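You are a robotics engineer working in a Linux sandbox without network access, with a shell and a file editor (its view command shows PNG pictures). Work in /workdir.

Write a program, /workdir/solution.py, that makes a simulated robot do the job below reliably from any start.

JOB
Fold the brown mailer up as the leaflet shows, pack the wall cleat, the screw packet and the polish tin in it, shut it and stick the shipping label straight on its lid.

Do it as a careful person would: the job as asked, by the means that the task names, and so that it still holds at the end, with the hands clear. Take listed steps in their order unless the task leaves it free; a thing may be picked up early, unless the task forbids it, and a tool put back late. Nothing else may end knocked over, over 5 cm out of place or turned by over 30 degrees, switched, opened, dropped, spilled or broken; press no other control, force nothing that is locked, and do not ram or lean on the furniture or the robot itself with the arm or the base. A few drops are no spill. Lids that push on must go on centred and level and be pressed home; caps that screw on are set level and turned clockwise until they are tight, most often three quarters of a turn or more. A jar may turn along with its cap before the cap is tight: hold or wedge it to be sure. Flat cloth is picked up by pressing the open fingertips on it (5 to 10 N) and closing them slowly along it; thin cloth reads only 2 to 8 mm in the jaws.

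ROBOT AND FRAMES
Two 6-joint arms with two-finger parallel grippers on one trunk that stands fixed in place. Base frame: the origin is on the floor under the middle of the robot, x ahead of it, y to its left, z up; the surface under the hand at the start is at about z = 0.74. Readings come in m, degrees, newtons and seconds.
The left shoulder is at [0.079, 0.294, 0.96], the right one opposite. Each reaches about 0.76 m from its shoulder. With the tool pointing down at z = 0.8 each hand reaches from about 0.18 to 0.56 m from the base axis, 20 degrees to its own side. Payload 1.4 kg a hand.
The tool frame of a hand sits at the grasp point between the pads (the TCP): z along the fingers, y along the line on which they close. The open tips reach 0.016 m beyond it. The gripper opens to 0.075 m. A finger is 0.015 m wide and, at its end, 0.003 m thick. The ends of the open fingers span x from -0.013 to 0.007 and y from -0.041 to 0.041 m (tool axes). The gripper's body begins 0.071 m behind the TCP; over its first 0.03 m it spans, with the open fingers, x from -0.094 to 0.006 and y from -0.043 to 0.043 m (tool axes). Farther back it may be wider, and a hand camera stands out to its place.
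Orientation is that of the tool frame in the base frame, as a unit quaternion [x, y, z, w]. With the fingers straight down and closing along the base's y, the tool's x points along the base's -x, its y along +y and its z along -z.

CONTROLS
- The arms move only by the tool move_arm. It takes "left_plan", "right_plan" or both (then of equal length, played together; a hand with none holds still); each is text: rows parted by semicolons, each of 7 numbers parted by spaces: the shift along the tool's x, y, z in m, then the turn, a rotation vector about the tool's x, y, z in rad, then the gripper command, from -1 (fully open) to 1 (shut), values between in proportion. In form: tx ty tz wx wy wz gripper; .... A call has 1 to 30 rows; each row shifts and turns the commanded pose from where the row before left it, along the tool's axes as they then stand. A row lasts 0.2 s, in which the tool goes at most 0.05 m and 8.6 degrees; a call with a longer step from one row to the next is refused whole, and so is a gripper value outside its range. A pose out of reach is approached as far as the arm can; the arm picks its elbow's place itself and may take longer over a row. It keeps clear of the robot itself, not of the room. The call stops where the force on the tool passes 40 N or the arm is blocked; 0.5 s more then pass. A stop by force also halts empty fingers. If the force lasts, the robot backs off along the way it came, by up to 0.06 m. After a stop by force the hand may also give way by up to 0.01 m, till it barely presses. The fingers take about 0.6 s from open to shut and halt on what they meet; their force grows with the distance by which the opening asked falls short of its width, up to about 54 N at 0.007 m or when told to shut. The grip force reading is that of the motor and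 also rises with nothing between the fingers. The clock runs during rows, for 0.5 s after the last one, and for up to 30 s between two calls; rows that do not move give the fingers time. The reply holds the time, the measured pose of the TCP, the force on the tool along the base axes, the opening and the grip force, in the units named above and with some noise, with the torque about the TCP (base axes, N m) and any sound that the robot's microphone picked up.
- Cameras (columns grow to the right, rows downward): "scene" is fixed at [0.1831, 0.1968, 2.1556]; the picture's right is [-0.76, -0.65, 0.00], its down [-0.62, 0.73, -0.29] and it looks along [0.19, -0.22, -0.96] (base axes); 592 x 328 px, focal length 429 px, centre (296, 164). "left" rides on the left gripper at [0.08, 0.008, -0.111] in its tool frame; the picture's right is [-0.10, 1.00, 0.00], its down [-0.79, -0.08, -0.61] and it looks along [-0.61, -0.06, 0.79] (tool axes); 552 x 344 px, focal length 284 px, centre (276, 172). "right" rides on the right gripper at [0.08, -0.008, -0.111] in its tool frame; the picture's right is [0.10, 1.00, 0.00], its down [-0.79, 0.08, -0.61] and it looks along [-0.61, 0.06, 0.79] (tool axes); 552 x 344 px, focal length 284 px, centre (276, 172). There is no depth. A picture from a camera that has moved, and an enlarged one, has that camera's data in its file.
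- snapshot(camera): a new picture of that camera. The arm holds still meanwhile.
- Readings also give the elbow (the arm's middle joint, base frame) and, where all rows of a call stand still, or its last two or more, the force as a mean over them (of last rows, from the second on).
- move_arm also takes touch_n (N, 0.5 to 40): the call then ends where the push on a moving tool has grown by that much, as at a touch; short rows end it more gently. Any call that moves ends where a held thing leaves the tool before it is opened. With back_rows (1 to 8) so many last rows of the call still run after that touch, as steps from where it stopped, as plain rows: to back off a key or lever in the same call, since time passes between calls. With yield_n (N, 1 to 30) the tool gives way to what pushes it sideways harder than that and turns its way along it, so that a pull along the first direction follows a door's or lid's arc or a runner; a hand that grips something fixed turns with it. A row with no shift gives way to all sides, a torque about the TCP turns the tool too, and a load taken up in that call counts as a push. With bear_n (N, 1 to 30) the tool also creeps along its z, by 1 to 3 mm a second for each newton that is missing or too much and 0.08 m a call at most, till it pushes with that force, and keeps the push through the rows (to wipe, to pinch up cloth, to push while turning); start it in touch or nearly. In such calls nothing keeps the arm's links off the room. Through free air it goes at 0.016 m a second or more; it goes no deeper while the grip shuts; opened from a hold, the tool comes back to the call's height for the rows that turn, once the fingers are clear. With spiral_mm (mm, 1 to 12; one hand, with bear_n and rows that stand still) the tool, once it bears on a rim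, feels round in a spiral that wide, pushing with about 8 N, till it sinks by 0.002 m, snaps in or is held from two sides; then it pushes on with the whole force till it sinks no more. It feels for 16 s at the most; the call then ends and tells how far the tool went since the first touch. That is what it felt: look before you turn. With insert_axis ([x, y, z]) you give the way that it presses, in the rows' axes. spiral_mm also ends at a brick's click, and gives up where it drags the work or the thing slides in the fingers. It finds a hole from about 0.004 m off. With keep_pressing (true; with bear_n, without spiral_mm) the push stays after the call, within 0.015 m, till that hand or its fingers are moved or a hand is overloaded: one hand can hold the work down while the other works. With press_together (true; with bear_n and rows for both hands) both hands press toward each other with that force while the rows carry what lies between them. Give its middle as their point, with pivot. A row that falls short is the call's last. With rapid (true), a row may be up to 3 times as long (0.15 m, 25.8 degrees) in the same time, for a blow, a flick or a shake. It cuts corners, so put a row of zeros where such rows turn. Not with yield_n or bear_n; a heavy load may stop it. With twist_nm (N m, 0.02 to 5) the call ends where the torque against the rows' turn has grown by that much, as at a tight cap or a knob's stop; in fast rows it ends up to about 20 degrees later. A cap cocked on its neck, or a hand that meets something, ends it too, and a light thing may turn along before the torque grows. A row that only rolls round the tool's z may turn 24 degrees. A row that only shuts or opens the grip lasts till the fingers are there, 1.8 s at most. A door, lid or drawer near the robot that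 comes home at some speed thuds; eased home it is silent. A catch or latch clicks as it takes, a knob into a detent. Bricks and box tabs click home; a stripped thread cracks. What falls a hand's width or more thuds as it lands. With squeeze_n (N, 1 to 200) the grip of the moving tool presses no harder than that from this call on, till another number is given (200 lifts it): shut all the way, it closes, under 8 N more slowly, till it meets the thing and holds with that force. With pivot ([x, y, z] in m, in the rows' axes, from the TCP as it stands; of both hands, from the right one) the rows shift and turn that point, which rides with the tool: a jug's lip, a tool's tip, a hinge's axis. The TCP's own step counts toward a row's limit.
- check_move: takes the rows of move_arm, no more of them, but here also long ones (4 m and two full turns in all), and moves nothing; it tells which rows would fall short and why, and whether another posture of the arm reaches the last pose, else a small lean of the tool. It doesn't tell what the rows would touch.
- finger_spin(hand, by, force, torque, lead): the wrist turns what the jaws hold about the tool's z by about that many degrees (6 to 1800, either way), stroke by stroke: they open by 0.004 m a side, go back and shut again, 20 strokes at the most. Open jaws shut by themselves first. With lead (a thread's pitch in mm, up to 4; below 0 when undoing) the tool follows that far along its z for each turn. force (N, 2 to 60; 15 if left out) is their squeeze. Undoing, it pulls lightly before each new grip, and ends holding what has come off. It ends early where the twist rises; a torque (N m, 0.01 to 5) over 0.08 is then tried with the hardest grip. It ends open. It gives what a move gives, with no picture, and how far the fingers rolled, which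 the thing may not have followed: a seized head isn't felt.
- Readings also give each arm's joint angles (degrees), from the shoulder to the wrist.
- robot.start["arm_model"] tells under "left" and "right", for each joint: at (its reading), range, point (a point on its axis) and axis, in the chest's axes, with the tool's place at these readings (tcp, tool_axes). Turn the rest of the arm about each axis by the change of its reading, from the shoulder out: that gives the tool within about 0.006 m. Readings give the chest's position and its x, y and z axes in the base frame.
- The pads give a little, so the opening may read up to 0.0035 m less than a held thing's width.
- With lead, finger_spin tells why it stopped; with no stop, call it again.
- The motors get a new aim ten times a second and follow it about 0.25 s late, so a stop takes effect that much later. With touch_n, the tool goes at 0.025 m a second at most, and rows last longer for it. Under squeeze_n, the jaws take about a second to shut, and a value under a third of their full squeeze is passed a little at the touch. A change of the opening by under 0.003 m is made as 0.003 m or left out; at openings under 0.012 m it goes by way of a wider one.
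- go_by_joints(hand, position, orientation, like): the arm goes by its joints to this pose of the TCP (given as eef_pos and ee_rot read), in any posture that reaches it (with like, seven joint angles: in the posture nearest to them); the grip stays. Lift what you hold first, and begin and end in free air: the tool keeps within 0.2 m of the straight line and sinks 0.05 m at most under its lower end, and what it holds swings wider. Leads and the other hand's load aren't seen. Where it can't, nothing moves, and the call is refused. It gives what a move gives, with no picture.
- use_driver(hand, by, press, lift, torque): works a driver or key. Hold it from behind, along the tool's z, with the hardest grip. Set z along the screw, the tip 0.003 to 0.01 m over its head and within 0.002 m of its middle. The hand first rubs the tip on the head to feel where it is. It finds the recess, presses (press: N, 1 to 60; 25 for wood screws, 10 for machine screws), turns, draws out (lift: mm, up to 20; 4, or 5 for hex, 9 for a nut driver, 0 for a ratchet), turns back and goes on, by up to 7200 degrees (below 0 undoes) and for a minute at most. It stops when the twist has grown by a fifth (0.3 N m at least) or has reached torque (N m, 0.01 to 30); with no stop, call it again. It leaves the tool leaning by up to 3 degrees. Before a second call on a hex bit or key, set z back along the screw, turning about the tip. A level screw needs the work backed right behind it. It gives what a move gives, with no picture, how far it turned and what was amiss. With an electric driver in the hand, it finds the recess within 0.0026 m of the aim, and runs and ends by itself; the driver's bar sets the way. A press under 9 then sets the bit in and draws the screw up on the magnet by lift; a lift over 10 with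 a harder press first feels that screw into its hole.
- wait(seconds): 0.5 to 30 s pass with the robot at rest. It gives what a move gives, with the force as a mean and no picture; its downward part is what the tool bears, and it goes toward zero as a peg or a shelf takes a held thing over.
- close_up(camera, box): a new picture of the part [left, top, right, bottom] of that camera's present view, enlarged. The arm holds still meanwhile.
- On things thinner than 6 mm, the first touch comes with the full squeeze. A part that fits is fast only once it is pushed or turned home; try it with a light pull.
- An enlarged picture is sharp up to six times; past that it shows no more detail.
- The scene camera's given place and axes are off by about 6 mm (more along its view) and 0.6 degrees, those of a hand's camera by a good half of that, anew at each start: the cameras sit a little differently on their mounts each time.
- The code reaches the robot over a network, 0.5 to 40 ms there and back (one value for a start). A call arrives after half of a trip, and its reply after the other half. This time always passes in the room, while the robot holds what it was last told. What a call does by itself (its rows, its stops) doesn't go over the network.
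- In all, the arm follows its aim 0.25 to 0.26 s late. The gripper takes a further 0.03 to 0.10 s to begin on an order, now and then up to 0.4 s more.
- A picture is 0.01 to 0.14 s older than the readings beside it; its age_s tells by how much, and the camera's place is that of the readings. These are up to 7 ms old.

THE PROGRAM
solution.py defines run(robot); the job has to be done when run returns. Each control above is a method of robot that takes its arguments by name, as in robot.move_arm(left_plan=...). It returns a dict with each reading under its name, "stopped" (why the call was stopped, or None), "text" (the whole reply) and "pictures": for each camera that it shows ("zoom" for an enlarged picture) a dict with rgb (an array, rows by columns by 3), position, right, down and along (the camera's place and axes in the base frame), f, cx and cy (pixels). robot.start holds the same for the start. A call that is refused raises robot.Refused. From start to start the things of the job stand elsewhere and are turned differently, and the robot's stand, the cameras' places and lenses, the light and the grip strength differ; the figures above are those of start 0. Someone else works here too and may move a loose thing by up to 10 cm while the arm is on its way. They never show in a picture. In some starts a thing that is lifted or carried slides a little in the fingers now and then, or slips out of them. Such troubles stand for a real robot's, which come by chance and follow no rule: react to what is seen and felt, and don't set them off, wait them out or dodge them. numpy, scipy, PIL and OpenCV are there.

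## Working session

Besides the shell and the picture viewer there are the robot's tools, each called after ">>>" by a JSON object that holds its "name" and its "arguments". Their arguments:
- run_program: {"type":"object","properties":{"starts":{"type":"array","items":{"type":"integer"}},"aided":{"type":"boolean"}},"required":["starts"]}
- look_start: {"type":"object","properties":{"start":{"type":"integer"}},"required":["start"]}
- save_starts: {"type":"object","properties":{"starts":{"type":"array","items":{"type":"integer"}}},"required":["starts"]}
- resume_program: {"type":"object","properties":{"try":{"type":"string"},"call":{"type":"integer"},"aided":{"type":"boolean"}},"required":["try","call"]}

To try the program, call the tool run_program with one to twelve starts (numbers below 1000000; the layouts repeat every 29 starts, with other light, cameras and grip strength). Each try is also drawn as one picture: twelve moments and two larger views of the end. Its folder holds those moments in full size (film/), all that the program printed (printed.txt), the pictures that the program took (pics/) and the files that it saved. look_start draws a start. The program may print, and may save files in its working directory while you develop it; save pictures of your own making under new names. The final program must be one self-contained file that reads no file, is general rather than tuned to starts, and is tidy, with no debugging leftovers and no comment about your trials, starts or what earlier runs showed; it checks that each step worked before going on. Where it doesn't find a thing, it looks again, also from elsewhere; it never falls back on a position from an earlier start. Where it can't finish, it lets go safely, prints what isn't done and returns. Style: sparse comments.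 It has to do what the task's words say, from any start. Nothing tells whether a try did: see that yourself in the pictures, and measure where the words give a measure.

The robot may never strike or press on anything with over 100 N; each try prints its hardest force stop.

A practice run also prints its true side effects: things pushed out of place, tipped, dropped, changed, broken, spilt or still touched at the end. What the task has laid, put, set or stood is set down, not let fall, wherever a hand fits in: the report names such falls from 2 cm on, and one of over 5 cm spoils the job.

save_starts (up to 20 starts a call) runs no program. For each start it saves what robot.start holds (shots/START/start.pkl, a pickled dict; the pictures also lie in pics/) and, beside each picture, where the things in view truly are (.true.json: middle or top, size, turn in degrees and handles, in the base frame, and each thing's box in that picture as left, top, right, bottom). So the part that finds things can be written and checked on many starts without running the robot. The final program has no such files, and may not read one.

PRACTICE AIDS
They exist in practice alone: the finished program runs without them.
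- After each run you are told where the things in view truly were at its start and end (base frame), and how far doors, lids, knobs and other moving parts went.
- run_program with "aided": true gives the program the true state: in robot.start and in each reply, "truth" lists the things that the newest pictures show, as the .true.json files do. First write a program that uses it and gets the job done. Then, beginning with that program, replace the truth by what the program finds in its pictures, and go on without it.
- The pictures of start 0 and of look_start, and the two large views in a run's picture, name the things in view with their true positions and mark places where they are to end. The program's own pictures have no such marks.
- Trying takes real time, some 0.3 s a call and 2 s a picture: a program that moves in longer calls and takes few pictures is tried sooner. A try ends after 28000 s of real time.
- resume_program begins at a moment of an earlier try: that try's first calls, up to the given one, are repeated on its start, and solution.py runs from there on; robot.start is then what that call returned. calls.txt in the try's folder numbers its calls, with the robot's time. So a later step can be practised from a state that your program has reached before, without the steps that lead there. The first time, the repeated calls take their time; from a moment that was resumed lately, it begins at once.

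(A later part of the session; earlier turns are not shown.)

```bash
cd /workdir && cat src/g_fold.py
```

```text
# ---------------------------------------------------------------- folding

SETTING = 9  # seconds that a crease is held for it to keep most of its fold


class Side:
    """One hand's view of the mailer, in mm: u points from the middle to the hand's side, y to the lid, z up."""

    def __init__(self, rig, mailer, hand):
        self.rig, self.mailer, self.hand, self.s = rig, mailer, hand, -SIDE[hand]

    def at(self, u, y, z, panel='floor'):
        return self.mailer.at(self.s * u, y, z, panel)

    def facing(self, inward=0, away=0, yaw=0):
        """Hand axes: the fingers point inward and away by these angles; at yaw 0 they close along u."""
        R = turn(EY, self.s * inward) @ turn(EX, away) @ turn(EZ, self.s * yaw) @ axes(-EZ, -EY)
        return self.mailer.place[:3, :3] @ R

    def tip(self, R, u, y, z, out=0):
        """The pose with the fingertips' middle, or the point out mm toward the outer finger, at a place."""
        return tool(R, self.at(u, y, z), TIP + EY * SIDE[self.hand] * out * MM)

    def go(self, *path, **options):
        self.rig.go(self.hand, *path, **options)


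def hold_down(side, R, u, y, z=2, force=16):
    rig, hand = side.rig, side.hand
    side.go((side.tip(R, u, y + 12, 105 + z), 0), side.tip(R, u, y + 8, 40 + z), rest=1)
    T = side.tip(R, u, y, z)
    side.go(side.tip(R, u, y, 12 + z), T, step=0.012, rest=1)
    asked = force - 5
    for _ in range(3):
        side.go(rig.arm[hand].pushing(T, -EZ * asked), step=0.004, rest=2)
        missing = force + 2 - rig.force(hand)[2]
        if abs(missing) < 3:
            break
        asked += 0.7 * missing
    dbg('held', side)


class Flap:
    """A panel that lies flat, worked by one hand's outer finger. r is measured outward from its hinge."""

    def __init__(self, side, hinge, out, length, away=0):
        self.side, self.hinge, self.out, self.length, self.away = side, vec(*hinge), vec(*out), length, away

    def finger(self, r, z, lean, jaw, push=(0, 0)):
        side = self.side
        if self.out[0]:
            R, offset = side.facing(lean, self.away), jaw / 2
        else:
            R, offset = side.facing(10, lean, 88), -jaw / 2
        T = side.tip(R, *(self.hinge + r * self.out), z, offset)
        force = side.mailer.way(*(-push[0] * self.out * (side.s, 1)), push[1])
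        return side.rig.arm[side.hand].pushing(T, force), jaw * MM

    def catch(self):
        """Lifts the free edge with the finger's pad, far enough for it to stay off the table."""
        side, rig, L = self.side, self.side.rig, self.length
        side.go(self.finger(L + 7, 40, 12, 60), rest=1)
        low = -8 + self.away / 6
        side.go(self.finger(L + 7, 4, 12, 60), self.finger(L + 7, low, 12, 60), step=0.012, rest=1)
        dbg('down', side)
        side.go(self.finger(L, low, 12, 60, (8, 0)), step=0.01)
        side.go(self.finger(L, low + 20, 12, 60, (8, 0)), step=0.001)
        dbg('edge', side)
        side.go(*[self.finger(L * cosd(a), L * sind(a) - 4, 12, np.interp(a, (30, 60), (60, 36)),
                              (np.interp(a, (10, 50), (8, 4)), 0)) for a in range(20, 71, 10)], step=0.006)
        dbg('lifted', side)
        side.go(self.finger(L - 5, L - 5, 12, 50), self.finger(L + 12, 45, 12, 60), self.finger(L + 8, 4, 12, 60),
                step=0.015, rest=1)
        dbg('out', side)

    def sweep(self, start, end, grasp=15):
        """Carries the lifted edge on round the hinge."""
        path = []
        for a in np.linspace(start, end, 13):
            lean, jaw = np.interp(a, (20, 80), (12, 36)), np.interp(a, (30, 70), (60, 34))
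            slope = max(a, 90 - lean)
            r, z = self.length * vec(cosd(a), sind(a)) - grasp * vec(cosd(slope), sind(slope))
            down = max(a - 80, 0)
            path.append(self.finger(r, max(z, 4), lean, jaw, 4 * vec(cosd(down), -sind(down))))
        self.side.go(*path, step=0.008, rest=1)
        dbg('swept', self.side)

    def flatten(self):
        r = 22 - self.length
        self.side.go(self.finger(r, 16, 36, 34, (1, -5)), self.finger(r, 9, 36, 34, (0, -12)), step=0.008, rest=2)
        dbg('flat', self.side)
        self.side.go(self.finger(r + 3, 22, 36, 34))

    def leave(self):
        r = 22 - self.length
        self.side.go(self.finger(r + 20, 55, 36, 34), self.finger(r + 55, 90, 25, 34), step=0.02)
        dbg('free', self.side)


def lift_off(side):
    """Takes a holding finger off the floor, away from the front wall."""
    T = side.rig.where(side.hand)
    side.go(*[shifted(T, side.mailer.way(0, y, z) * MM) for y, z in ((0, 10), (12, 20), (14, 60), (10, 110))],
            step=0.015)
    side.go(parked(side.hand))


def withdraw(rig, *hands):
    rig.move({hand: [shifted(rig.goal(hand), EZ * 0.07), parked(hand)] for hand in hands})


def crease_back_ear(rig, mailer, hand):
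    side, other = Side(rig, mailer, hand), Side(rig, mailer, OTHER[hand])
    hold_down(other, other.facing(8, 5), 42, 96)
    ear = Flap(side, (100.4, 96), (1, 0), 61)
    ear.catch()
    ear.sweep(20, 140)
    ear.flatten()
    ear.leave()
    withdraw(rig, *HANDS)


def on_ear(side, wall, pitch, spot, dz=0):
    """The pose that holds the standing back ear at a spot (mm along the wall, mm off it)."""
    y, z = turn(EZ, wall)[:2, :2] @ spot
    return side.tip(side.facing(0, pitch), 100, 65.6 + y, 1.5 + z + dz)


def expect_layers(side, layers, what):
    if not -2 < side.rig.width(side.hand) / MM - 3 * layers < 3:
        raise Trouble(f'the {side.hand} hand has not got {what}')


def pinch_ear(side, wall, spot, pitch=0):
    side.go((on_ear(side, wall, pitch, spot, 55), 0.035), rest=1)
    side.go(on_ear(side, wall, pitch, spot), step=0.02, rest=1)
    side.go((on_ear(side, wall, pitch, spot), 0), rest=4)
    expect_layers(side, 1, 'the back ear')


def swing_back_wall(side, taken, start, end, spot):
    side.go(*[on_ear(side, a, a - taken, spot, -2.5 * min(1, (a - taken) / 20))
              for a in np.linspace(start, end, 7)[1:]], step=0.008, rest=1)


def let_go(side, jaw=0.025, back=0.07):
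    T = side.rig.goal(side.hand)
    side.go((T, jaw), rest=2)
    side.go(shifted(T, -T[:3, 2] * back), step=0.025)


def slide(rig, mailer, place, *hands):
    shift = place @ inv(mailer.place)
    rig.move({hand: [shift @ rig.goal(hand)] for hand in hands}, step=0.012, swing=3, rest=1)
    mailer.place = place


def crease_back_wall(rig, mailer, place):
    """Also draws the blank to a place while both hands hold it."""
    right, left = Side(rig, mailer, 'right'), Side(rig, mailer, 'left')
    start = mailer.angles['back']
    pinch_ear(right, start, (11, 40))
    swing_back_wall(right, start, start, 48, (11, 40))
    pinch_ear(left, 48, (30, 38))
    slide(rig, mailer, place @ pose(None, vec(-6, -19, 0) * MM), *HANDS)  # the swings push the blank on by this much
    let_go(right)
    right.go(parked('right'))
    swing_back_wall(left, 48, 48, 94, (30, 38))
    rig.pause(SETTING)
    dbg('94', left)
    swing_back_wall(left, 48, 94, 50, (30, 38))
    let_go(left)
    left.go(parked('left'))


def draw_blank(rig, mailer, place):
    side = Side(rig, mailer, 'right')
    pinch_ear(side, mailer.angles['back'], (30, 38))
    slide(rig, mailer, place, 'right')
    let_go(side)
    side.go(parked('right'))


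def crease_front_wall(rig, mailer):
    side, other = Side(rig, mailer, 'right'), Side(rig, mailer, 'left')
    hold_down(other, other.facing(14, -10, 78), 35, 38, force=21)
    wall = Flap(side, (28, -65.6), (0, -1), 68.7)
    wall.catch()
    wall.sweep(20, 147)
    rig.pause(SETTING)
    dbg('set', side)
    wall.leave()
    withdraw(rig, *HANDS)


def crease_front_ear(rig, mailer, hand):
    side, other = Side(rig, mailer, hand), Side(rig, mailer, OTHER[hand])
    hold_down(other, other.facing(4, 2), 50, -55)
    frame = mailer.folded({'front': 89}).frames()['front']
    R = frame[:3, :3] @ turn(EZ, side.s * 20) @ axes(EY, side.s * EX)

    def jaws(u, far, near, y=-103, push=(0, 0)):
        T = tool(R, apply(frame, vec(side.s * u, y, (far + near) / 2) * MM))
        return rig.arm[hand].pushing(T, frame[:3, :3] @ vec(side.s * push[0], 0, push[1])), (far - near) * MM

    side.go(jaws(150, -22, -42, -150), rest=1)
    side.go(jaws(150, -22, -42), step=0.02, rest=1)
    dbg('behind', side)
    side.go(jaws(151, 12, -20, push=(0, 2)), jaws(139, 28, -18, push=(-1.5, 1)), jaws(120, 38, -14, push=(-2.5, 0)), step=0.008, rest=1)
    dbg('90', side)
    side.go(jaws(102, 42, -5, push=(-2.5, 0)), jaws(88, 38, 0, push=(-2, 0)), jaws(80, 28, 0, push=(-1.5, 0)), jaws(72, 20, 0), step=0.008, rest=1)
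    dbg('150', side)
    side.go(jaws(72, 4, 4), rest=5, squeeze_n=18)
    dbg('shut', side)
    expect_layers(side, 2.3, 'the front ear flat on its wall')
    side.go(jaws(72, 22, 0), rest=1, squeeze_n=200)
    dbg('open', side)
    side.go(jaws(76, 34, 0, -120), jaws(84, 36, -2, -145), jaws(100, 40, -10, -165), step=0.012)
    dbg('free', side)
    side.go(parked(hand))
    lift_off(other)


def roll_side_wall(rig, mailer, hand):
    side, other = Side(rig, mailer, hand), Side(rig, mailer, OTHER[hand])
    level = rig.goal(other.hand)

    def far(u, z, lean, away, jaw=0, push=(0, 0)):
        T = side.tip(side.facing(lean, away), u, -8, z, -jaw / 2)
        return rig.arm[hand].pushing(T, mailer.way(side.s * push[0], 0, push[1])), jaw * MM

    def spot(outer, inner, d=50):
        half = (outer + inner) / 2
        return (vec(103.3, 1.5) + 69.1 * vec(cosd(outer), sind(outer)) + 6.7 * vec(cosd(half), sind(half))
                + d * vec(cosd(inner), sind(inner)) + 4 * vec(sind(inner), -cosd(inner)))

    side.go(far(262, 90, 32, 10))
    side.go(far(262, 10, 32, 10), step=0.02)
    other.go(about(other.at(103, 0, 0), mailer.way(0, other.s), 7) @ level, swing=2, rest=1)
    dbg('tilted', side)
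    side.go(far(232, 10, 32, 10), step=0.01, rest=1)
    dbg('under', side)
    other.go(level, swing=2, rest=1)

    def rolled(outer, inner, d, lean, away, jaw, force=2):
        return far(*spot(outer, inner, d), lean, away, jaw, force * vec(-sind(inner), min(cosd(inner), 0)))

    side.go(far(218, 28, 32, 12, push=(-1, 0)), rolled(35, 60, 48, 32, 16, 20), rolled(55, 80, 42, 32, 20, 40),
            rolled(75, 102, 38, 28, 25, 60), rolled(92, 125, 38, 22, 27, 72), step=0.008, rest=1)
    dbg('90', side)
    side.go(rolled(92, 150, 38, 16, 27, 72, 3), rolled(92, 170, 38, 13, 27, 72, 3), step=0.008, rest=1)
    dbg('168', side)
    side.go(rolled(90, 190, 38, 10, 27, 66, 4), rolled(90, 210, 42, 5, 27, 58, 4), rolled(90, 228, 50, 0, 27, 52, 4),
            step=0.008, rest=1)
    dbg('228', side)
    side.go(far(75, 26, 0, 27, 42), far(88, 24, 0, 27, 22), step=0.008, rest=1)
    dbg('250', side)
    clicks = rig.clicks
    for z in (27, 32, 36):
        side.go(far(94, z, 0, 27, 22), far(100, z, 0, 27, 0), rest=5, squeeze_n=200)
        dbg('shut', side)
        if rig.width(hand) < 0.012:
            side.go(far(100, z, 0, 27, 0), rest=1, squeeze_n=12)
            side.go(far(100, 12, 0, 27, 0), step=0.002, rest=1)  # the pads draw the tabs into their slots
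            dbg('drag', side)
        if rig.clicks > clicks:
            break
        side.go((rig.goal(hand), 0.02), rest=2)
    else:
        raise Trouble(f'the tabs of the {hand} wall do not click home')
    side.go(shifted(rig.where(hand), EZ * MM), rest=2, squeeze_n=200)
    dbg('hold', side)


def astride(side, panel, u, y, far, near, lean, push=(0, 0)):
    """Pose and jaw width for fingers that lie along a standing panel, far and near mm inside of its outer face."""
    frame = side.mailer.frames()[panel]
    down = 1 if panel == 'front' else -1
    R = frame[:3, :3] @ turn(EZ, side.s * down * lean) @ axes(down * EY, side.s * EX)
    T = tool(R, apply(frame, vec(side.s * u, y, (far + near) / 2) * MM))
    return side.rig.arm[side.hand].pushing(T, frame[:3, :3] @ vec(side.s * push[0], 0, push[1])), (far - near) * MM


def crease_wing(rig, mailer, hand):
    side, other = Side(rig, mailer, hand), Side(rig, mailer, OTHER[hand])
    other.go(astride(other, 'lid', 120, 335, 24, -21, 50))
    other.go(astride(other, 'lid', 55, 280, 24, -21, 50), step=0.02, rest=1)
    other.go(astride(other, 'lid', 55, 280, 1.5, 1.5, 50), rest=4)
    dbg('held', other)
    expect_layers(other, 1, 'the lid')

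    def jaws(u, far, near, y=205, push=(0, 0)):
        return astride(side, 'lid', u, y, far, near, 60, push)

    side.go(jaws(190, -15, -35, 240))
    side.go(jaws(140, -15, -35), step=0.02, rest=1)
    dbg('behind', side)
    side.go(jaws(141, 12, -20, push=(0, 2)), jaws(131, 28, -18, push=(-1.5, 1)), jaws(112, 38, -14, push=(-2.5, 0)), step=0.008, rest=1)
    dbg('90', side)
    side.go(jaws(94, 42, -6, push=(-3, 0)), jaws(80, 38, -2, push=(-2.5, 0)), jaws(72, 28, -2, push=(-1.5, 0)), jaws(62, 20, -2), step=0.008, rest=1)
    dbg('150', side)
    side.go(jaws(62, 4, 4), rest=8, squeeze_n=25)
    dbg('shut', side)
    expect_layers(side, 2, 'the wing flat on the lid')
    side.go(jaws(62, 24, -4), rest=1, squeeze_n=200)
    side.go(jaws(80, 42, -6), jaws(105, 48, -8, 215), jaws(160, 48, -8, 245), step=0.012)
    dbg('free', side)
    side.go(parked(hand))
    let_go(other, 0.04, 0.085)
    other.go(parked(other.hand))


def grip_wall(side):
    R = side.facing(0, 27)
    side.go((side.tip(R, 100, -40, 110), 0.04))
    side.go(side.tip(R, 100, -8, 35), step=0.02, rest=1)
    side.go((side.tip(R, 100, -8, 35), 0), rest=4)
    expect_layers(side, 3, 'the side wall')
```

```bash
cd /workdir && cat src/h_pack.py src/i_shut.py
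```

```text
# ---------------------------------------------------------------- sliding, carrying and packing

SURE = 0.75  # how well a shape must fit for an item to count as found
PRESSES = ((15, 0), (27, 0), (39, 0), (39, 90))  # lean and roll; leaning more, the pads would not touch
BERTHS = {'wall cleat': (0, 36, 90, 21), 'screw packet': (-44, -14, 90, 0), 'polish tin': (38, -25, 0, 0)}


def following(rig, hand, points, mailer):
    """The longest run of poses, all leaning alike, that puts a hand's shut fingers on these points; and its merit."""
    best = ([], 0)
    for yaw, (lean, roll) in itertools.product((-20, -50, 10), PRESSES):
        poses = [tool(leaning(SIDE[hand] * yaw, lean) @ turn(EZ, SIDE[hand] * roll), point, CORNER) for point in points]
        rooms = list(itertools.takewhile(lambda room: room > 7, (rig.ease(hand, T, mailer, 0) for T in poses)))
        merit = min(rooms + [36]) / 12 - lean / 30 - abs(roll) / 90
        if len(rooms) + merit > len(best[0]) + best[1]:
            best = (poses[:len(rooms)], merit)
    return best


def shove(rig, route, holds, mailer=None, force=4):
    """Presses fingertips on a thing and slides it along as much of a route as they can follow.

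    Each of the holds names a spot on the thing for one hand or for both; the best one is used."""
    best = (-np.inf, None)
    for hold in holds:
        paths, merits = zip(*[following(rig, hand, [apply(T, spot) for T in route], mailer) for hand, spot in hold.items()])
        stages = list(itertools.takewhile(lambda poses: len(poses) == 1 or apart(rig, *poses) > 30, zip(*paths)))
        score = len(stages) + min(merits) - (100 * norm(hold['left'][:2]) if len(hold) == 1 else 0)
        if len(stages) > 1 and score > best[0]:
            best = (score, dict(zip(hold, zip(*stages))))
    paths = best[1]
    if paths is None:
        raise Trouble('no hand reaches the thing to slide it')

    def dragging(hand, A, B):
        way = unit(B[:3, 3] - A[:3, 3] - EZ * 0.2 * MM)
        return shifted(rig.arm[hand].pushing(shifted(B, way * 5 * MM), force * (0.9 * way - EZ), CORNER), EZ * extra[hand][2])

    extra = {}
    for hand, path in paths.items():
        travel(rig, hand, shifted(path[0], EZ * 0.04), mailer, 0)
        extra[hand] = settle(rig, hand, shifted(path[0], EZ * 0.008), 0)
    rig.move({hand: [shifted(T, extra[hand]) for T in (path[0], rig.arm[hand].pushing(path[0], -EZ * force, CORNER))]
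              for hand, path in paths.items()}, step=0.005, rest=1)
    dbg_note('shove', len(paths['left']), len(route), *[((apply(rig.where(h), TIP) - apply(p[0], TIP)) * 1000, rig.force(h), round(np.degrees(np.arccos(-p[0][2, 2]))), extra[h] * 1000) for h, p in paths.items()])
    rig.move({hand: [dragging(hand, A, B) for A, B in zip(path, path[1:])] for hand, path in paths.items()}, step=0.011, rest=1)
    dbg_note('  end', *[((apply(rig.where(h), TIP) - apply(p[-1], TIP)) * 1000, rig.force(h)) for h, p in paths.items()], route[len(paths['left']) - 1][:2, 3] * 1000, heading(route[len(paths['left']) - 1]))
    rig.move({hand: [shifted(rig.where(hand), EZ * 0.06)] for hand in paths}, step=0.015)
    for hand in paths:
        travel(rig, hand, parked(hand), mailer, JAW)


def two_holds(middle, reach, angles):
    return [{hand: middle + SIDE[hand] * reach * vec(cosd(a), sind(a), 0) for hand in HANDS} for a in angles]


def move_box(rig, mailer, place):
    side = Side(rig, mailer, 'right')
    grip_wall(side)
    slide(rig, mailer, place, 'right')
    let_go(side, 0.04, 0.085)
    side.go(parked('right'))


def locate_items(rig, names, mailer):
    """Finds items from above or with the left hand's camera, which moves on while one stays hidden."""
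    bench, missing = rig.bench, list(names)
    for aside in (vec(0, 0, 0), vec(-0.03, -0.12, 0.06), vec(0.06, 0.06, 0.06), vec(-0.06, 0.02, 0.02)):
        travel(rig, 'left', shifted(parked('left'), aside), mailer, JAW)
        views = [rig.look('left'), rig.look('scene')]
        for name in list(missing):
            place, fit = max((find_item(view, name, bench) for view in views), key=lambda found: found[1])
            dbg_item(rig, name, place, fit)
            if fit > SURE:
                bench.items[name] = place
                missing.remove(name)
        if not missing:
            return
    raise Trouble(f'the {missing[0]} is not to be seen')


def pick(rig, name, T, mailer):
    """Grips an item with the left hand, whose pose T is set right by a last look and returned."""
    arm, width, place = rig.arm['left'], ITEMS[name][0] * MM, rig.bench.items[name]
    travel(rig, 'left', shifted(T, EZ * 0.07 + T[:3, 0] * 0.025), mailer, JAW)
    seen, fit = find_item(rig.look('left'), name, rig.bench)
    dbg_item(rig, name, seen, fit)
    if fit < SURE or norm(seen[:3, 3] - place[:3, 3]) > 0.015:
        raise Trouble(f'the {name} is no longer where it was')
    twist = 0 if name == 'polish tin' else wrap(heading(seen) - heading(place), 180)
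    T = tool(turn(EZ, twist) @ T[:3, :3], seen[:3, 3] + EZ * MM)
    rig.go('left', (shifted(T, EZ * 0.025), width + 0.02), step=0.02, rest=1)
    rig.go('left', arm.pushing(T, -EZ * 2), step=0.008, rest=1)
    dbg_note('low', (apply(rig.where('left'), TIP) - apply(T, TIP)) * 1000, rig.force('left'))
    if apply(rig.where('left'), TIP)[2] > TABLE + 0.008:
        raise Trouble(f'the fingers do not get down round the {name}')
    rig.go('left', (rig.goal('left'), 0), rest=6, squeeze_n=30)
    dbg_note('held', rig.width('left') * 1000)
    if not is_held(rig, name):
        raise Trouble(f'the {name} is not in the fingers')
    rig.laden = True
    return T


def is_held(rig, name):
    return rig.grip['left'] == 1 and abs(rig.width('left') / MM + 1 - ITEMS[name][0]) < 4


def set_down(rig, name, T, mailer):
    travel(rig, 'left', shifted(T, EZ * 0.035), mailer)
    extra = settle(rig, 'left', shifted(T, EZ * 0.012), 0, 3 * MM)
    rig.go('left', shifted(T, extra + EZ * 2 * MM), step=0.005, rest=1)
    dbg_note('set', (apply(rig.where('left'), TIP) - apply(T, TIP)) * 1000, rig.force('left'))
    rig.laden = False
    rig.go('left', (rig.goal('left'), ITEMS[name][0] * MM + 0.016), rest=3, squeeze_n=200)
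    rig.go('left', shifted(T, extra + EZ * 0.06), step=0.015)


def carry(rig, name, grasp, mailer, goal=None):
    """Takes an item to a place on the table or, with no place given, into the box; failing that, back."""
    T = pick(rig, name, grasp[0], mailer)
    try:
        rig.go('left', shifted(T, EZ * 0.01), shifted(T, EZ * 0.035), step=0.012)
        if goal is None:
            put_in(rig, mailer, name, grasp[1])
        else:
            set_down(rig, name, tool(leaning(heading(goal) - 90, grasp[1]), goal[:3, 3] + EZ * MM), mailer)
    except Trouble:
        if is_held(rig, name):
            rig.go('left', shifted(rig.where('left'), EZ * (0.03 if goal is not None else 0.09)), step=0.015)
            set_down(rig, name, T, mailer)
        raise


def rearrange(rig, mailer, name, grasp, goal):
    """Carries an item to a place or, with no grasp, drags it by some shifts."""
    dbg_note('stage', name, goal[:2, 3] * 1000 if grasp else goal[-1] * 1000)
    if grasp:
        carry(rig, name, grasp, mailer, goal)
    else:
        route = [shifted(rig.bench.items[name], shift) for shift in [np.zeros(3)] + goal]
        spots = np.vstack([np.zeros(3), 0.7 * footprint(name, np.eye(4))[::2]]) + EZ * THICK
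        shove(rig, route, [{'left': spot} for spot in spots], mailer)


def put_in(rig, mailer, name, lean):
    x, y, yaw, tilt = BERTHS[name]
    level = mailer.place[:3, :3] @ leaning(90 - yaw, lean)
    R = turn(mailer.way(1, 0), tilt) @ level
    width = ITEMS[name][0]

    def raised(z):
        return tool(R, mailer.at(x, y - z * np.tan(np.radians(tilt)), 3 + z + width / 2 * sind(tilt)))

    gate, rim = tool(level, mailer.at(-250, -20, 120)), shifted(raised(105), mailer.way(-70, -10) * MM)
    travel(rig, 'left', gate, mailer)
    rig.go('left', rim, raised(95), step=0.03, rest=1)
    extra = settle(rig, 'left', raised(28), 0)
    rig.go('left', shifted(raised(2), extra), step=0.007, rest=1)
    dbg_note('down', tipat(rig, mailer, 'left'), rig.force('left'), extra * 1000, rig.width('left') * 1000)
    rig.laden = False
    rig.go('left', (shifted(raised(2), extra), (width + 6 + tilt / 4) * MM), rest=3, squeeze_n=200)
    rig.go('left', shifted(raised(25), extra), step=0.01)
    rig.go('left', raised(95), rim, gate, step=0.03)
    travel(rig, 'left', parked('left'), mailer, JAW)


def share_in_box(view, mailer, name):
    """How much of an item's face the camera sees on the box's floor."""
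    step = 2 * MM
    floor = apply(mailer.place, grid((-0.095, -0.062), (0.095, 0.062), step, THICK))
    area = cv2.contourArea(np.float32(item_outline(name)[:, :2]))
    return view.sample(np.float32(item_mask(view, name)), view.project(floor), 0).sum() * step ** 2 / area


def is_packed(rig, mailer, name):
    """Looks into the box from above and, if the item does not show, with the left hand's camera."""
    share = share_in_box(rig.zoom(rim_points(mailer)[RIM_PANEL == 0], 0.04), mailer, name)
    dbg_note('in box', name, round(share, 2))
    return share > 0.3


# ---------------------------------------------------------------- shutting

def grip_front(side):
    R = side.facing(40, 0, 88)
    side.go((side.tip(R, 130, -75, 130), 0.04), side.tip(R, 85, -66, 95))
    side.go(side.tip(R, 50, -65.6, 45), step=0.02, rest=1)
    side.go((side.tip(R, 50, -65.6, 45), 0), rest=4)
    expect_layers(side, 1, 'the front wall')


def crease_tuck(rig, mailer):
    """Holds the tuck and swings the lid back under it, which folds it further than the wrist could."""
    side, other = Side(rig, mailer, 'right'), Side(rig, mailer, 'left')
    grip_front(other)
    anchor = rig.goal('left')

    def pinch(lid, tuck, u=12, y=287, jaw=0):
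        bent = Side(rig, mailer.folded({'lid': lid, 'tuck': tuck}), 'right')
        return astride(bent, 'tuck', u, y, 1.5 + jaw / 2, 1.5 - jaw / 2, 35)

    def bend(*stages):
        pushes = [mailer.way(0, cosd(lid), sind(lid)) * force for lid, _, force in stages]
        rig.move({'right': [rig.arm['right'].pushing(pinch(*stage[:2])[0], push) for stage, push in zip(stages, pushes)],
                  'left': [rig.arm['left'].pushing(anchor, -push) for push in pushes]}, step=0.01, swing=5, rest=1)
        dbl(stages[-1], side, other)

    start = mailer.angles['lid'], mailer.angles['tuck']
    side.go(pinch(*start, 55, 342, 45))
    side.go(pinch(*start, jaw=45), step=0.02, rest=1)
    side.go(pinch(*start), rest=4)
    expect_layers(side, 1, 'the tuck')
    bend((-5, 25, 0), (-12, 55, 1.5), (-22, 85, 2.5))
    bend((-35, 105, 3), (-45, 125, 3.5))
    bend((-52, 135, 4), (-57, 140, 4))
    rig.pause(SETTING)
    expect_layers(side, 1, 'the tuck')
    bend((-45, 127, 2), (-30, 110, 1), (-15, 95, 0), (-3, 84, -0.5))
    rig.pause(4)
    side.go(pinch(-3, 84, jaw=22), rest=2)
    side.go(pinch(-3, 84, 55, 342, 22), step=0.02)
    let_go(other, 0.035, 0.07)
    rig.move({hand: [parked(hand)] for hand in HANDS})


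def shut_lid(rig, mailer):
    """The left hand brings the lid down from behind; the right one blocks the box, then keeps the tuck in."""
    left, right = Side(rig, mailer, 'left'), Side(rig, mailer, 'right')
    extra = {hand: np.zeros(3) for hand in HANDS}
    held = {}

    def on_lid(lid, force, r=88):
        R = left.facing(np.interp(lid, (-20, 50), (32, 36)), np.interp(lid, (-20, 50), (8, -8)), 88)
        T = tool(R, mailer.folded({'lid': lid}).at(-10, 134.5 + r, -3, 'lid'))
        return T, mailer.way(0, -cosd(lid), -sind(lid)) * force

    def in_front(y, z, force=0, u=0):
        return right.tip(right.facing(3, 44, 88), u, y, z), mailer.way(0, force)

    def follow(**paths):
        """Plays the paths, then makes up for what the soft wrists give."""
        for _ in range(3):
            rig.move({hand: [shifted(rig.arm[hand].pushing(*stage), extra[hand]) for stage in path]
                      for hand, path in paths.items()}, step=0.008, rest=2)
            held.update({hand: path[-1] for hand, path in paths.items()})
            off = {hand: apply(T, TIP) - apply(rig.where(hand), TIP) for hand, (T, _) in held.items()}
            if max(map(norm, off.values())) < 4 * MM:
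                break
            for hand in held:
                extra[hand] += 0.8 * off[hand]
            paths = {hand: [stage] for hand, stage in held.items()}
        dbl('', right, left, extra)

    start = on_lid(-40, 0, 100)[0]
    rig.move({'left': [(shifted(start, mailer.way(-140, -20, 40) * MM), 0), shifted(start, EZ * 0.02), start],
              'right': [(in_front(-90, 130, u=160)[0], 0), in_front(-88, 90)[0], in_front(-77, 50, u=-8)[0]]}, rest=1)
    follow(left=[on_lid(-20, 0, 105), on_lid(0, 1, 105), on_lid(20, 1.5, 100), on_lid(35, 2, 94), on_lid(52, 2.5)],
           right=[in_front(-70, 47, 0, -8), in_front(-70, 47, 0.5, -8), in_front(-70, 47, 1.5, -8)])
    rig.pause(5)
    follow(right=[in_front(-80, 58), in_front(-95, 85), in_front(-95, 120), in_front(-72, 158)])
    follow(right=[in_front(-60, 135), in_front(-48, 112, 3)])
    follow(left=[on_lid(63, 3)], right=[in_front(-54, 92, 3)])
    follow(left=[on_lid(76, 3)], right=[in_front(-62, 85, 1.5)])
    right.go(in_front(-85, 105, u=45)[0], step=0.012)
    left.go(*[shifted(rig.arm['left'].pushing(*on_lid(*stage)), extra['left']) for stage in ((83, 4), (92, 8))], step=0.006)
    withdraw(rig, 'right')
    rig.pause(SETTING)
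    dbl('', right, left, extra)
    withdraw(rig, 'left')
```

```bash
cd /workdir && cat src/j_label.py src/k_job.py
```

```text
# ---------------------------------------------------------------- labelling

LABEL_SPOT = pose(None, vec(20, 0, 69.5) * MM)
FOLD = -16.7  # where the label's free end bends (mm from its middle)


class Pinch:
    """How the right hand holds the label's near end: its roll and sideways lean, and how deep the jaws take it (mm)."""

    def __init__(self, roll, lean):
        self.roll, self.lean, self.depth = roll, lean, 15

    def at(self, frame, slope, y, z, off=0):
        """The pose with the fingers sloping down toward a label's far end, their tips off mm above a place."""
        R = frame[:3, :3] @ turn(EX, 90 - slope) @ turn(EY, self.lean) @ turn(EZ, self.roll) @ axes(-EZ, -EY)
        place = vec(np.clip(0.8 * self.lean, -28, 28), y + off * sind(slope), z + off * cosd(slope))
        return tool(R, apply(frame, place * MM))

    def lifting(self, label, slope):
        """Poses and jaw widths with which the lower finger lifts the label's free end until the jaws hold it."""
        wide = min((self.depth * sind(slope) + 10) / max(cosd(slope), 0.3) + 2, 72)
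        bias, path = 3 * cosd(slope), []
        for angle, jaw, off in [(0, wide, -12), (0, wide, 0)] + [
                (slope * t, np.interp(t, (0.4, 1), (wide, 12)), bias) for t in np.linspace(0.125, 1, 8)] + [
                (slope, jaw, 0.8 * bias) for jaw in (8, 4, 0)]:
            y, z = vec(FOLD, 0) + (50 + FOLD) * vec(-cosd(angle), sind(angle)) + self.depth * vec(cosd(slope), -sind(slope))
            path.append((self.at(label, slope, y, z, off + jaw / 2), jaw * MM))
        return path

    def bowed(self, frame, slope, share):
        """The pose that holds the label with its far end down, from flat (0) to just touching (1)."""
        low, free = vec(50 - FOLD, 0) + (50 + FOLD - self.depth) * vec(cosd(slope), sind(slope)), 100 - self.depth
        angle = np.interp(share, (0, 1), (np.degrees(np.arctan2(low[1], low[0])) + 2, hanging(slope)))
        reach = np.interp(share, (0, 0.5, 1), (norm(low), 0.3 * norm(low) + 0.7 * free, free))
        return self.at(frame, slope, 50 - reach * cosd(angle), reach * sind(angle))

    def leaving(self, frame, slope):
        return [self.at(frame, slope, y, z) for y, z in ((-42, 13), (-56, 10), (-70, 14), (-80, 45))]


def hanging(slope):
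    return slope + 6 * cosd(slope)


def thumb(rig, frame, right):
    """The roomiest pose in which the left hand holds the laid label down beside the right hand, and its room."""
    options = [tool(leaning(yaw, lean), apply(frame, vec(x, 28, 0) * MM), CORNER)
               for yaw in range(-120, 1, 20) for lean in (25, 40) for x in (0, -20, 20)]
    rooms = [min(rig.ease('left', T, None, 0), apart(rig, T, right) - 10, 30) for T in options]
    return options[int(np.argmax(rooms))], max(rooms)


def plan_label(rig, label, box):
    """Chooses the pinch, the slopes to take and to lay the label at, its frame on the lid and the box's place."""
    def room(T, jaw, spare=0):
        return min(rig.ease('right', T, None, jaw) + spare, 3 * rig.arm['right'].room(T))

    takes = []
    for roll, lean, slope in itertools.product((90, -90), (0, 20, -20, -40, -60), (35, 45, 55, 65, 75, 85)):
        pinch = Pinch(roll, lean)
        least = min(*[room(T, jaw, 12) for T, jaw in pinch.lifting(label, slope)[::3]],
                    room(shifted(pinch.bowed(label, slope, 1), EZ * 0.05), 0))
        if least > 9:
            takes.append((abs(slope - 42) + abs(lean) / 2 + 3 * max(22 - least, 0), pinch, slope))
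    places = [(0, box)] + [(25 + abs(yaw + 90) / 4 + 100 * abs(y), on_table(x, box[1, 3] + y, yaw))
                           for x in (0.38, 0.43) for y in (0, -0.05) for yaw in (-90, -70, -50, -110)]
    lays = [(cost + abs(slope - 45) + flip / 4, slope, LABEL_SPOT @ pose(turn(EZ, flip)), place)
            for cost, place in places for slope in (45, 55, 65, 75) for flip in (0, 180)]
    for (_, pinch, take), (_, lay, spot, place) in sorted(itertools.product(takes, lays), key=lambda p: p[0][0] + p[1][0]):
        frame = place @ spot
        low = pinch.bowed(frame, lay, 0)
        poses = [low, shifted(pinch.bowed(frame, lay, 1), EZ * 0.05)] + pinch.leaving(frame, lay)
        if all(room(T, 0.008) > 20 for T in poses) and thumb(rig, frame, low)[1] > 15:
            return pinch, take, lay, spot, place
    raise Trouble('the right hand cannot reach the label')


def take_label(rig, label, pinch, slope):
    """Peels the label off its feeder."""
    path = pinch.lifting(label, slope)
    first, jaw = path[0]
    travel(rig, 'right', shifted(first, EZ * 0.04 - first[:3, 2] * 0.04), None, jaw)
    rig.go('right', shifted(first, -first[:3, 2] * 0.025), step=0.02, rest=1)
    extra = settle(rig, 'right', first, jaw, 1.5 * MM)
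    dbg_label(rig, 'ready', label)
    for part in (path[1:6], path[6:10], path[10:]):
        rig.go('right', *[(shifted(T, extra), jaw) for T, jaw in part], step=0.003, rest=2)
    dbg_label(rig, 'pinched', label)
    rig.go('right', *[shifted(pinch.bowed(label, slope, share), extra) for share in (0.25, 0.5, 0.75, 1)], step=0.004, rest=1)
    rig.go('right', shifted(rig.goal('right'), EZ * 0.05), step=0.015)


def label_in_hand(rig, pinch, slope, frame):
    """The label's pose as it hangs from the right hand over a frame, or None where it is not seen."""
    hand, nominal = rig.where('right'), pinch.bowed(frame, slope, 1)
    R = frame[:3, :3] @ turn(EX, -hanging(slope))
    guess = hand @ inv(nominal) @ tool(R, apply(frame, EY * 0.05), EY * 0.05)
    for look in (lambda: rig.zoom(apply(guess, flat(rectangle(LABEL))), 0.04), lambda: rig.look('left')):
        label, share = fit_label([look()], guess, vec(0.008, 0.012, 0.0015, 0.04, 0.02, 0.06), (14, 8, 4, 2, 1.5))
        dbg_note('in hand', round(share, 2), gap(guess, label)[:3] * 1000, np.degrees(gap(guess, label)[3:]))
        if share > 0.55:
            return label
    return None


def lay_label(rig, pinch, slope, frame):
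    """Rolls the held label on to the lid from its far edge, holds it down and slides the fingers out."""
    hover = shifted(pinch.bowed(frame, slope, 1), EZ * 0.02)
    travel(rig, 'right', shifted(hover, EZ * 0.03))
    extra = settle(rig, 'right', hover, 0, MM)
    label, aim = label_in_hand(rig, pinch, slope, frame), frame
    if label is not None:
        held = inv(rig.where('right')) @ label
        pinch.depth = np.clip(50 + apply(inv(held), TIP)[1] / MM, 8, 30)
        lands = inv(frame) @ pinch.bowed(frame, slope, 1) @ held
        R = turn(EZ, -heading(lands))
        aim = frame @ tool(R, EY * 0.05, apply(lands, EY * 0.05) * (1, 1, 0))
        dbg_note('aim', pinch.depth, gap(frame, aim)[:3] * 1000, np.degrees(gap(frame, aim)[3:]))
    extra = settle(rig, 'right', shifted(pinch.bowed(aim, slope, 1), EZ * 0.012), 0, MM)
    rig.go('right', *[shifted(pinch.bowed(aim, slope, share), extra) for share in np.linspace(1, 0, 7)], step=0.004, rest=1)
    dbg_label(rig, 'laid', frame)
    T, _ = thumb(rig, frame, rig.where('right'))
    travel(rig, 'left', shifted(T, EZ * 0.02 - T[:3, 2] * 0.04), None, 0)
    rig.go('left', shifted(T, EZ * 0.012), step=0.015)
    rig.go('left', rig.arm['left'].pushing(T, -EZ * 6), step=0.005, rest=3)
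    dbg_note('thumb', apply(inv(frame), apply(rig.where('left'), TIP)) * 1000, rig.force('left'))
    rig.go('right', (rig.goal('right'), 0.008), rest=3)
    rig.go('right', *[shifted(T, extra) for T in pinch.leaving(aim, slope)], step=0.004, rest=1)
    dbg_label(rig, 'left', frame)
    rig.go('left', shifted(T, EZ * 0.03), step=0.01)
    travel(rig, 'right', parked('right'), None, JAW)


def smooth_label(rig, frame):
    """Presses the label down all over."""
    R = leaning(-50, 20)
    spots = [tool(R, apply(frame, vec(x * side, y, 0) * MM), CORNER) for y, side in ((33, 1), (0, -1), (-36, 1)) for x in (-30, 0, 30)]
    travel(rig, 'left', shifted(spots[0], EZ * 0.03), None, 0)
    for T in spots:
        above = shifted(T, EZ * 0.012)
        rig.go('left', above, rig.arm['left'].pushing(T, -EZ * 7), step=0.008, rest=2)
        dbg_note('press', apply(inv(frame), apply(rig.where('left'), TIP)) * 1000, rig.force('left'))
        rig.go('left', above, step=0.01)
    rig.go('left', shifted(rig.goal('left'), EZ * 0.04))
    travel(rig, 'left', parked('left'), None, JAW)


# ---------------------------------------------------------------- the job

def is_at(mailer, place, slack=1):
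    d = gap(mailer.place, place)
    return norm(d[:2]) < 0.012 * slack and abs(np.degrees(d[5])) < 3.5 * slack


class Job:
    def __init__(self, robot):
        self.rig = Rig(robot)
        self.mailer = self.stations = None

    def see(self, angles=None, *free):
        self.mailer = observe(self.rig, self.mailer.folded(angles or {}), *free)

    def attempt(self, move, *args):
        """Makes a move; if it goes wrong the hands come home, so that what has come of it can be seen."""
        try:
            move(self.rig, *args)
            return True
        except Trouble as trouble:
            print(f'Looking again, as {trouble}')
            free_hands(self.rig, self.mailer)
            return False
        finally:
            self.rig.anchor()

    def creased(self, name, angle, move, *args, free=()):
        """Folds a panel and looks whether it stays near an angle."""
        felt = self.attempt(move, self.mailer, *args)
        self.see({name: angle} if felt else {}, name, *free)
        return abs(self.mailer.angles[name] - angle) < 20

    def crease(self, name, *args, **free):
        if not any(self.creased(name, *args, **free) for _ in range(3)):
            raise Trouble(f'the {name} does not stay folded')

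    def look_round(self):
        rig = self.rig
        views = [View(rig.robot.start['pictures']['scene'], rig.gain['scene'])]
        rig.move({hand: [(parked(hand), JAW)] for hand in HANDS}, rest=1)
        views.append(rig.look('scene'))
        rig.bench = Bench(views)
        rig.bench.label = label = locate_label(rig)
        for _ in range(3):
            self.mailer, agrees = calibrate(rig)
            if agrees:
                break
        else:
            raise Trouble('the cameras and the arms do not agree')
        pixels = views[0].project(apply(label, vec((0, 0, 0), (0.05, 0, 0))))
        for view in views:
            view.T = rig.scene.T
        rig.bench = Bench(views)
        middle, side = views[0].on_level(pixels, FEEDER_TOP)
        rig.bench.label = pose(axes(EZ, side - middle), middle)
        self.stations = Stations(rig.bench)

    def lay_out(self):
        rig, stations = self.rig, self.stations
        holds = [hold for middle in (0.01, 0.06) for hold in two_holds(vec(0, middle, CARD), 0.1, range(0, 360, 20))]
        for count in range(24):
            locate_items(rig, ITEMS, self.mailer)
            self.see()
            route = blank_route(rig.bench, self.mailer.place, stations.flat)
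            box = Mailer(stations.packing, FORMED)
            move = Staging(rig, self.mailer, box, route, (stations.flat, stations.folding)).next_move()
            if move:
                self.attempt(rearrange, self.mailer, *move)
            elif is_at(self.mailer, stations.flat, 1.2 + count / 20):
                return
            else:
                self.attempt(shove, route, holds)
        raise Trouble('the flat mailer does not get to where it can be folded')

    def fold_back(self):
        for hand in HANDS:
            self.crease(f'{hand} back ear', 92, crease_back_ear, hand)
        self.crease('back', 45, crease_back_wall, self.stations.folding)

    def fold_front(self):
        for shift in (0, -0.014, 0.008):  # the table's edge may be in the finger's way
            place = shifted(self.stations.folding, EX * shift)
            if not is_at(self.mailer, place, 1.5 if shift == 0 else 0.3):
                self.attempt(draw_blank, self.mailer, place)
                self.see({}, 'back')
            if self.creased('front', 85, crease_front_wall):
                break
        else:
            raise Trouble('the front wall does not stay folded')
        for hand in HANDS:
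            self.crease(f'{hand} front ear', 92, crease_front_ear, hand, free=['front'])

    def fold_sides(self):
        rig = self.rig
        right = Side(rig, self.mailer, 'right')
        pinch_ear(right, 44, (30, 38))
        swing_back_wall(right, 44, 44, 88, (30, 38))
        self.see({'back': 88}, 'back')
        roll_side_wall(rig, self.mailer, 'left')
        let_go(right)
        right.go(parked('right'))
        slide(rig, self.mailer, self.stations.last_wall, 'left')
        self.see({name: angle for name, angle in FORMED.items() if name.startswith('left')}, 'back', 'front')
        roll_side_wall(rig, self.mailer, 'right')
        let_go(Side(rig, self.mailer, 'left'))
        withdraw(rig, 'left')
        slide(rig, self.mailer, self.stations.packing, 'right')
        let_go(Side(rig, self.mailer, 'right'), 0.04, 0.085)
        rig.go('right', parked('right'))
        self.see(FORMED, 'lid')

    def pack(self):
        rig, loose = self.rig, list(ITEMS)
        for _ in range(12):
            locate_items(rig, loose, self.mailer)
            name = loose[0]
            grasp = best_grasp(rig, name, rig.bench.items[name], self.mailer, LEANS[name])
            move = None if grasp else Staging(rig, self.mailer, self.mailer).next_move()
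            if grasp:
                self.attempt(carry, name, grasp, self.mailer)
            elif move:
                self.attempt(rearrange, self.mailer, *move)
            else:
                raise Trouble(f'the {name} is out of reach')
            self.see({}, 'lid')
            if is_packed(rig, self.mailer, name):
                del loose[0], rig.bench.items[name]
            if not loose:
                return
        raise Trouble(f'the {loose[0]} does not get into the box')

    def fold_lid(self):
        rig = self.rig
        move_box(rig, self.mailer, self.stations.shutting)
        self.see({}, 'lid')
        for hand in HANDS:
            self.crease(f'{hand} wing', 93, crease_wing, hand, free=['lid', 'tuck'])
        for _ in range(3):
            if self.attempt(crease_tuck, self.mailer):
                return self.see({'lid': -12, 'tuck': 84}, 'lid')
            self.see({}, 'lid', 'tuck')
        raise Trouble('the tuck does not get folded')

    def shut(self):
        shut_lid(self.rig, self.mailer)
        self.see({'lid': 91, 'back': 91, 'tuck': 90})

    def label(self):
        rig = self.rig
        rig.bench.label = label = locate_label(rig)
        pinch, take, lay, spot, place = plan_label(rig, label, self.mailer.place)
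        dbg_note('plan', pinch.roll, pinch.lean, take, lay, heading(spot), place[:2, 3] * 1000, heading(place))
        for _ in range(3):
            if not is_at(self.mailer, place):
                route = [blend(self.mailer.place, place, t) for t in np.linspace(0, 1, 9)]
                shove(rig, route, two_holds(EZ * LABEL_SPOT[2, 3], 0.07, (160, 180, 200)))
                self.see()
        take_label(rig, label, pinch, take)
        lay_label(rig, pinch, lay, self.mailer.place @ spot)
        smooth_label(rig, self.mailer.place @ LABEL_SPOT)
        self.see()
        frame = self.mailer.place @ spot
        stuck, share = on_feeder(rig, frame)
        dbg_note('stuck', round(share, 2), gap(frame, stuck)[:3] * 1000, np.degrees(gap(frame, stuck)[3:]))


STEPS = (Job.look_round, Job.lay_out, Job.fold_back, Job.fold_front, Job.fold_sides, Job.pack, Job.fold_lid, Job.shut, Job.label)
```

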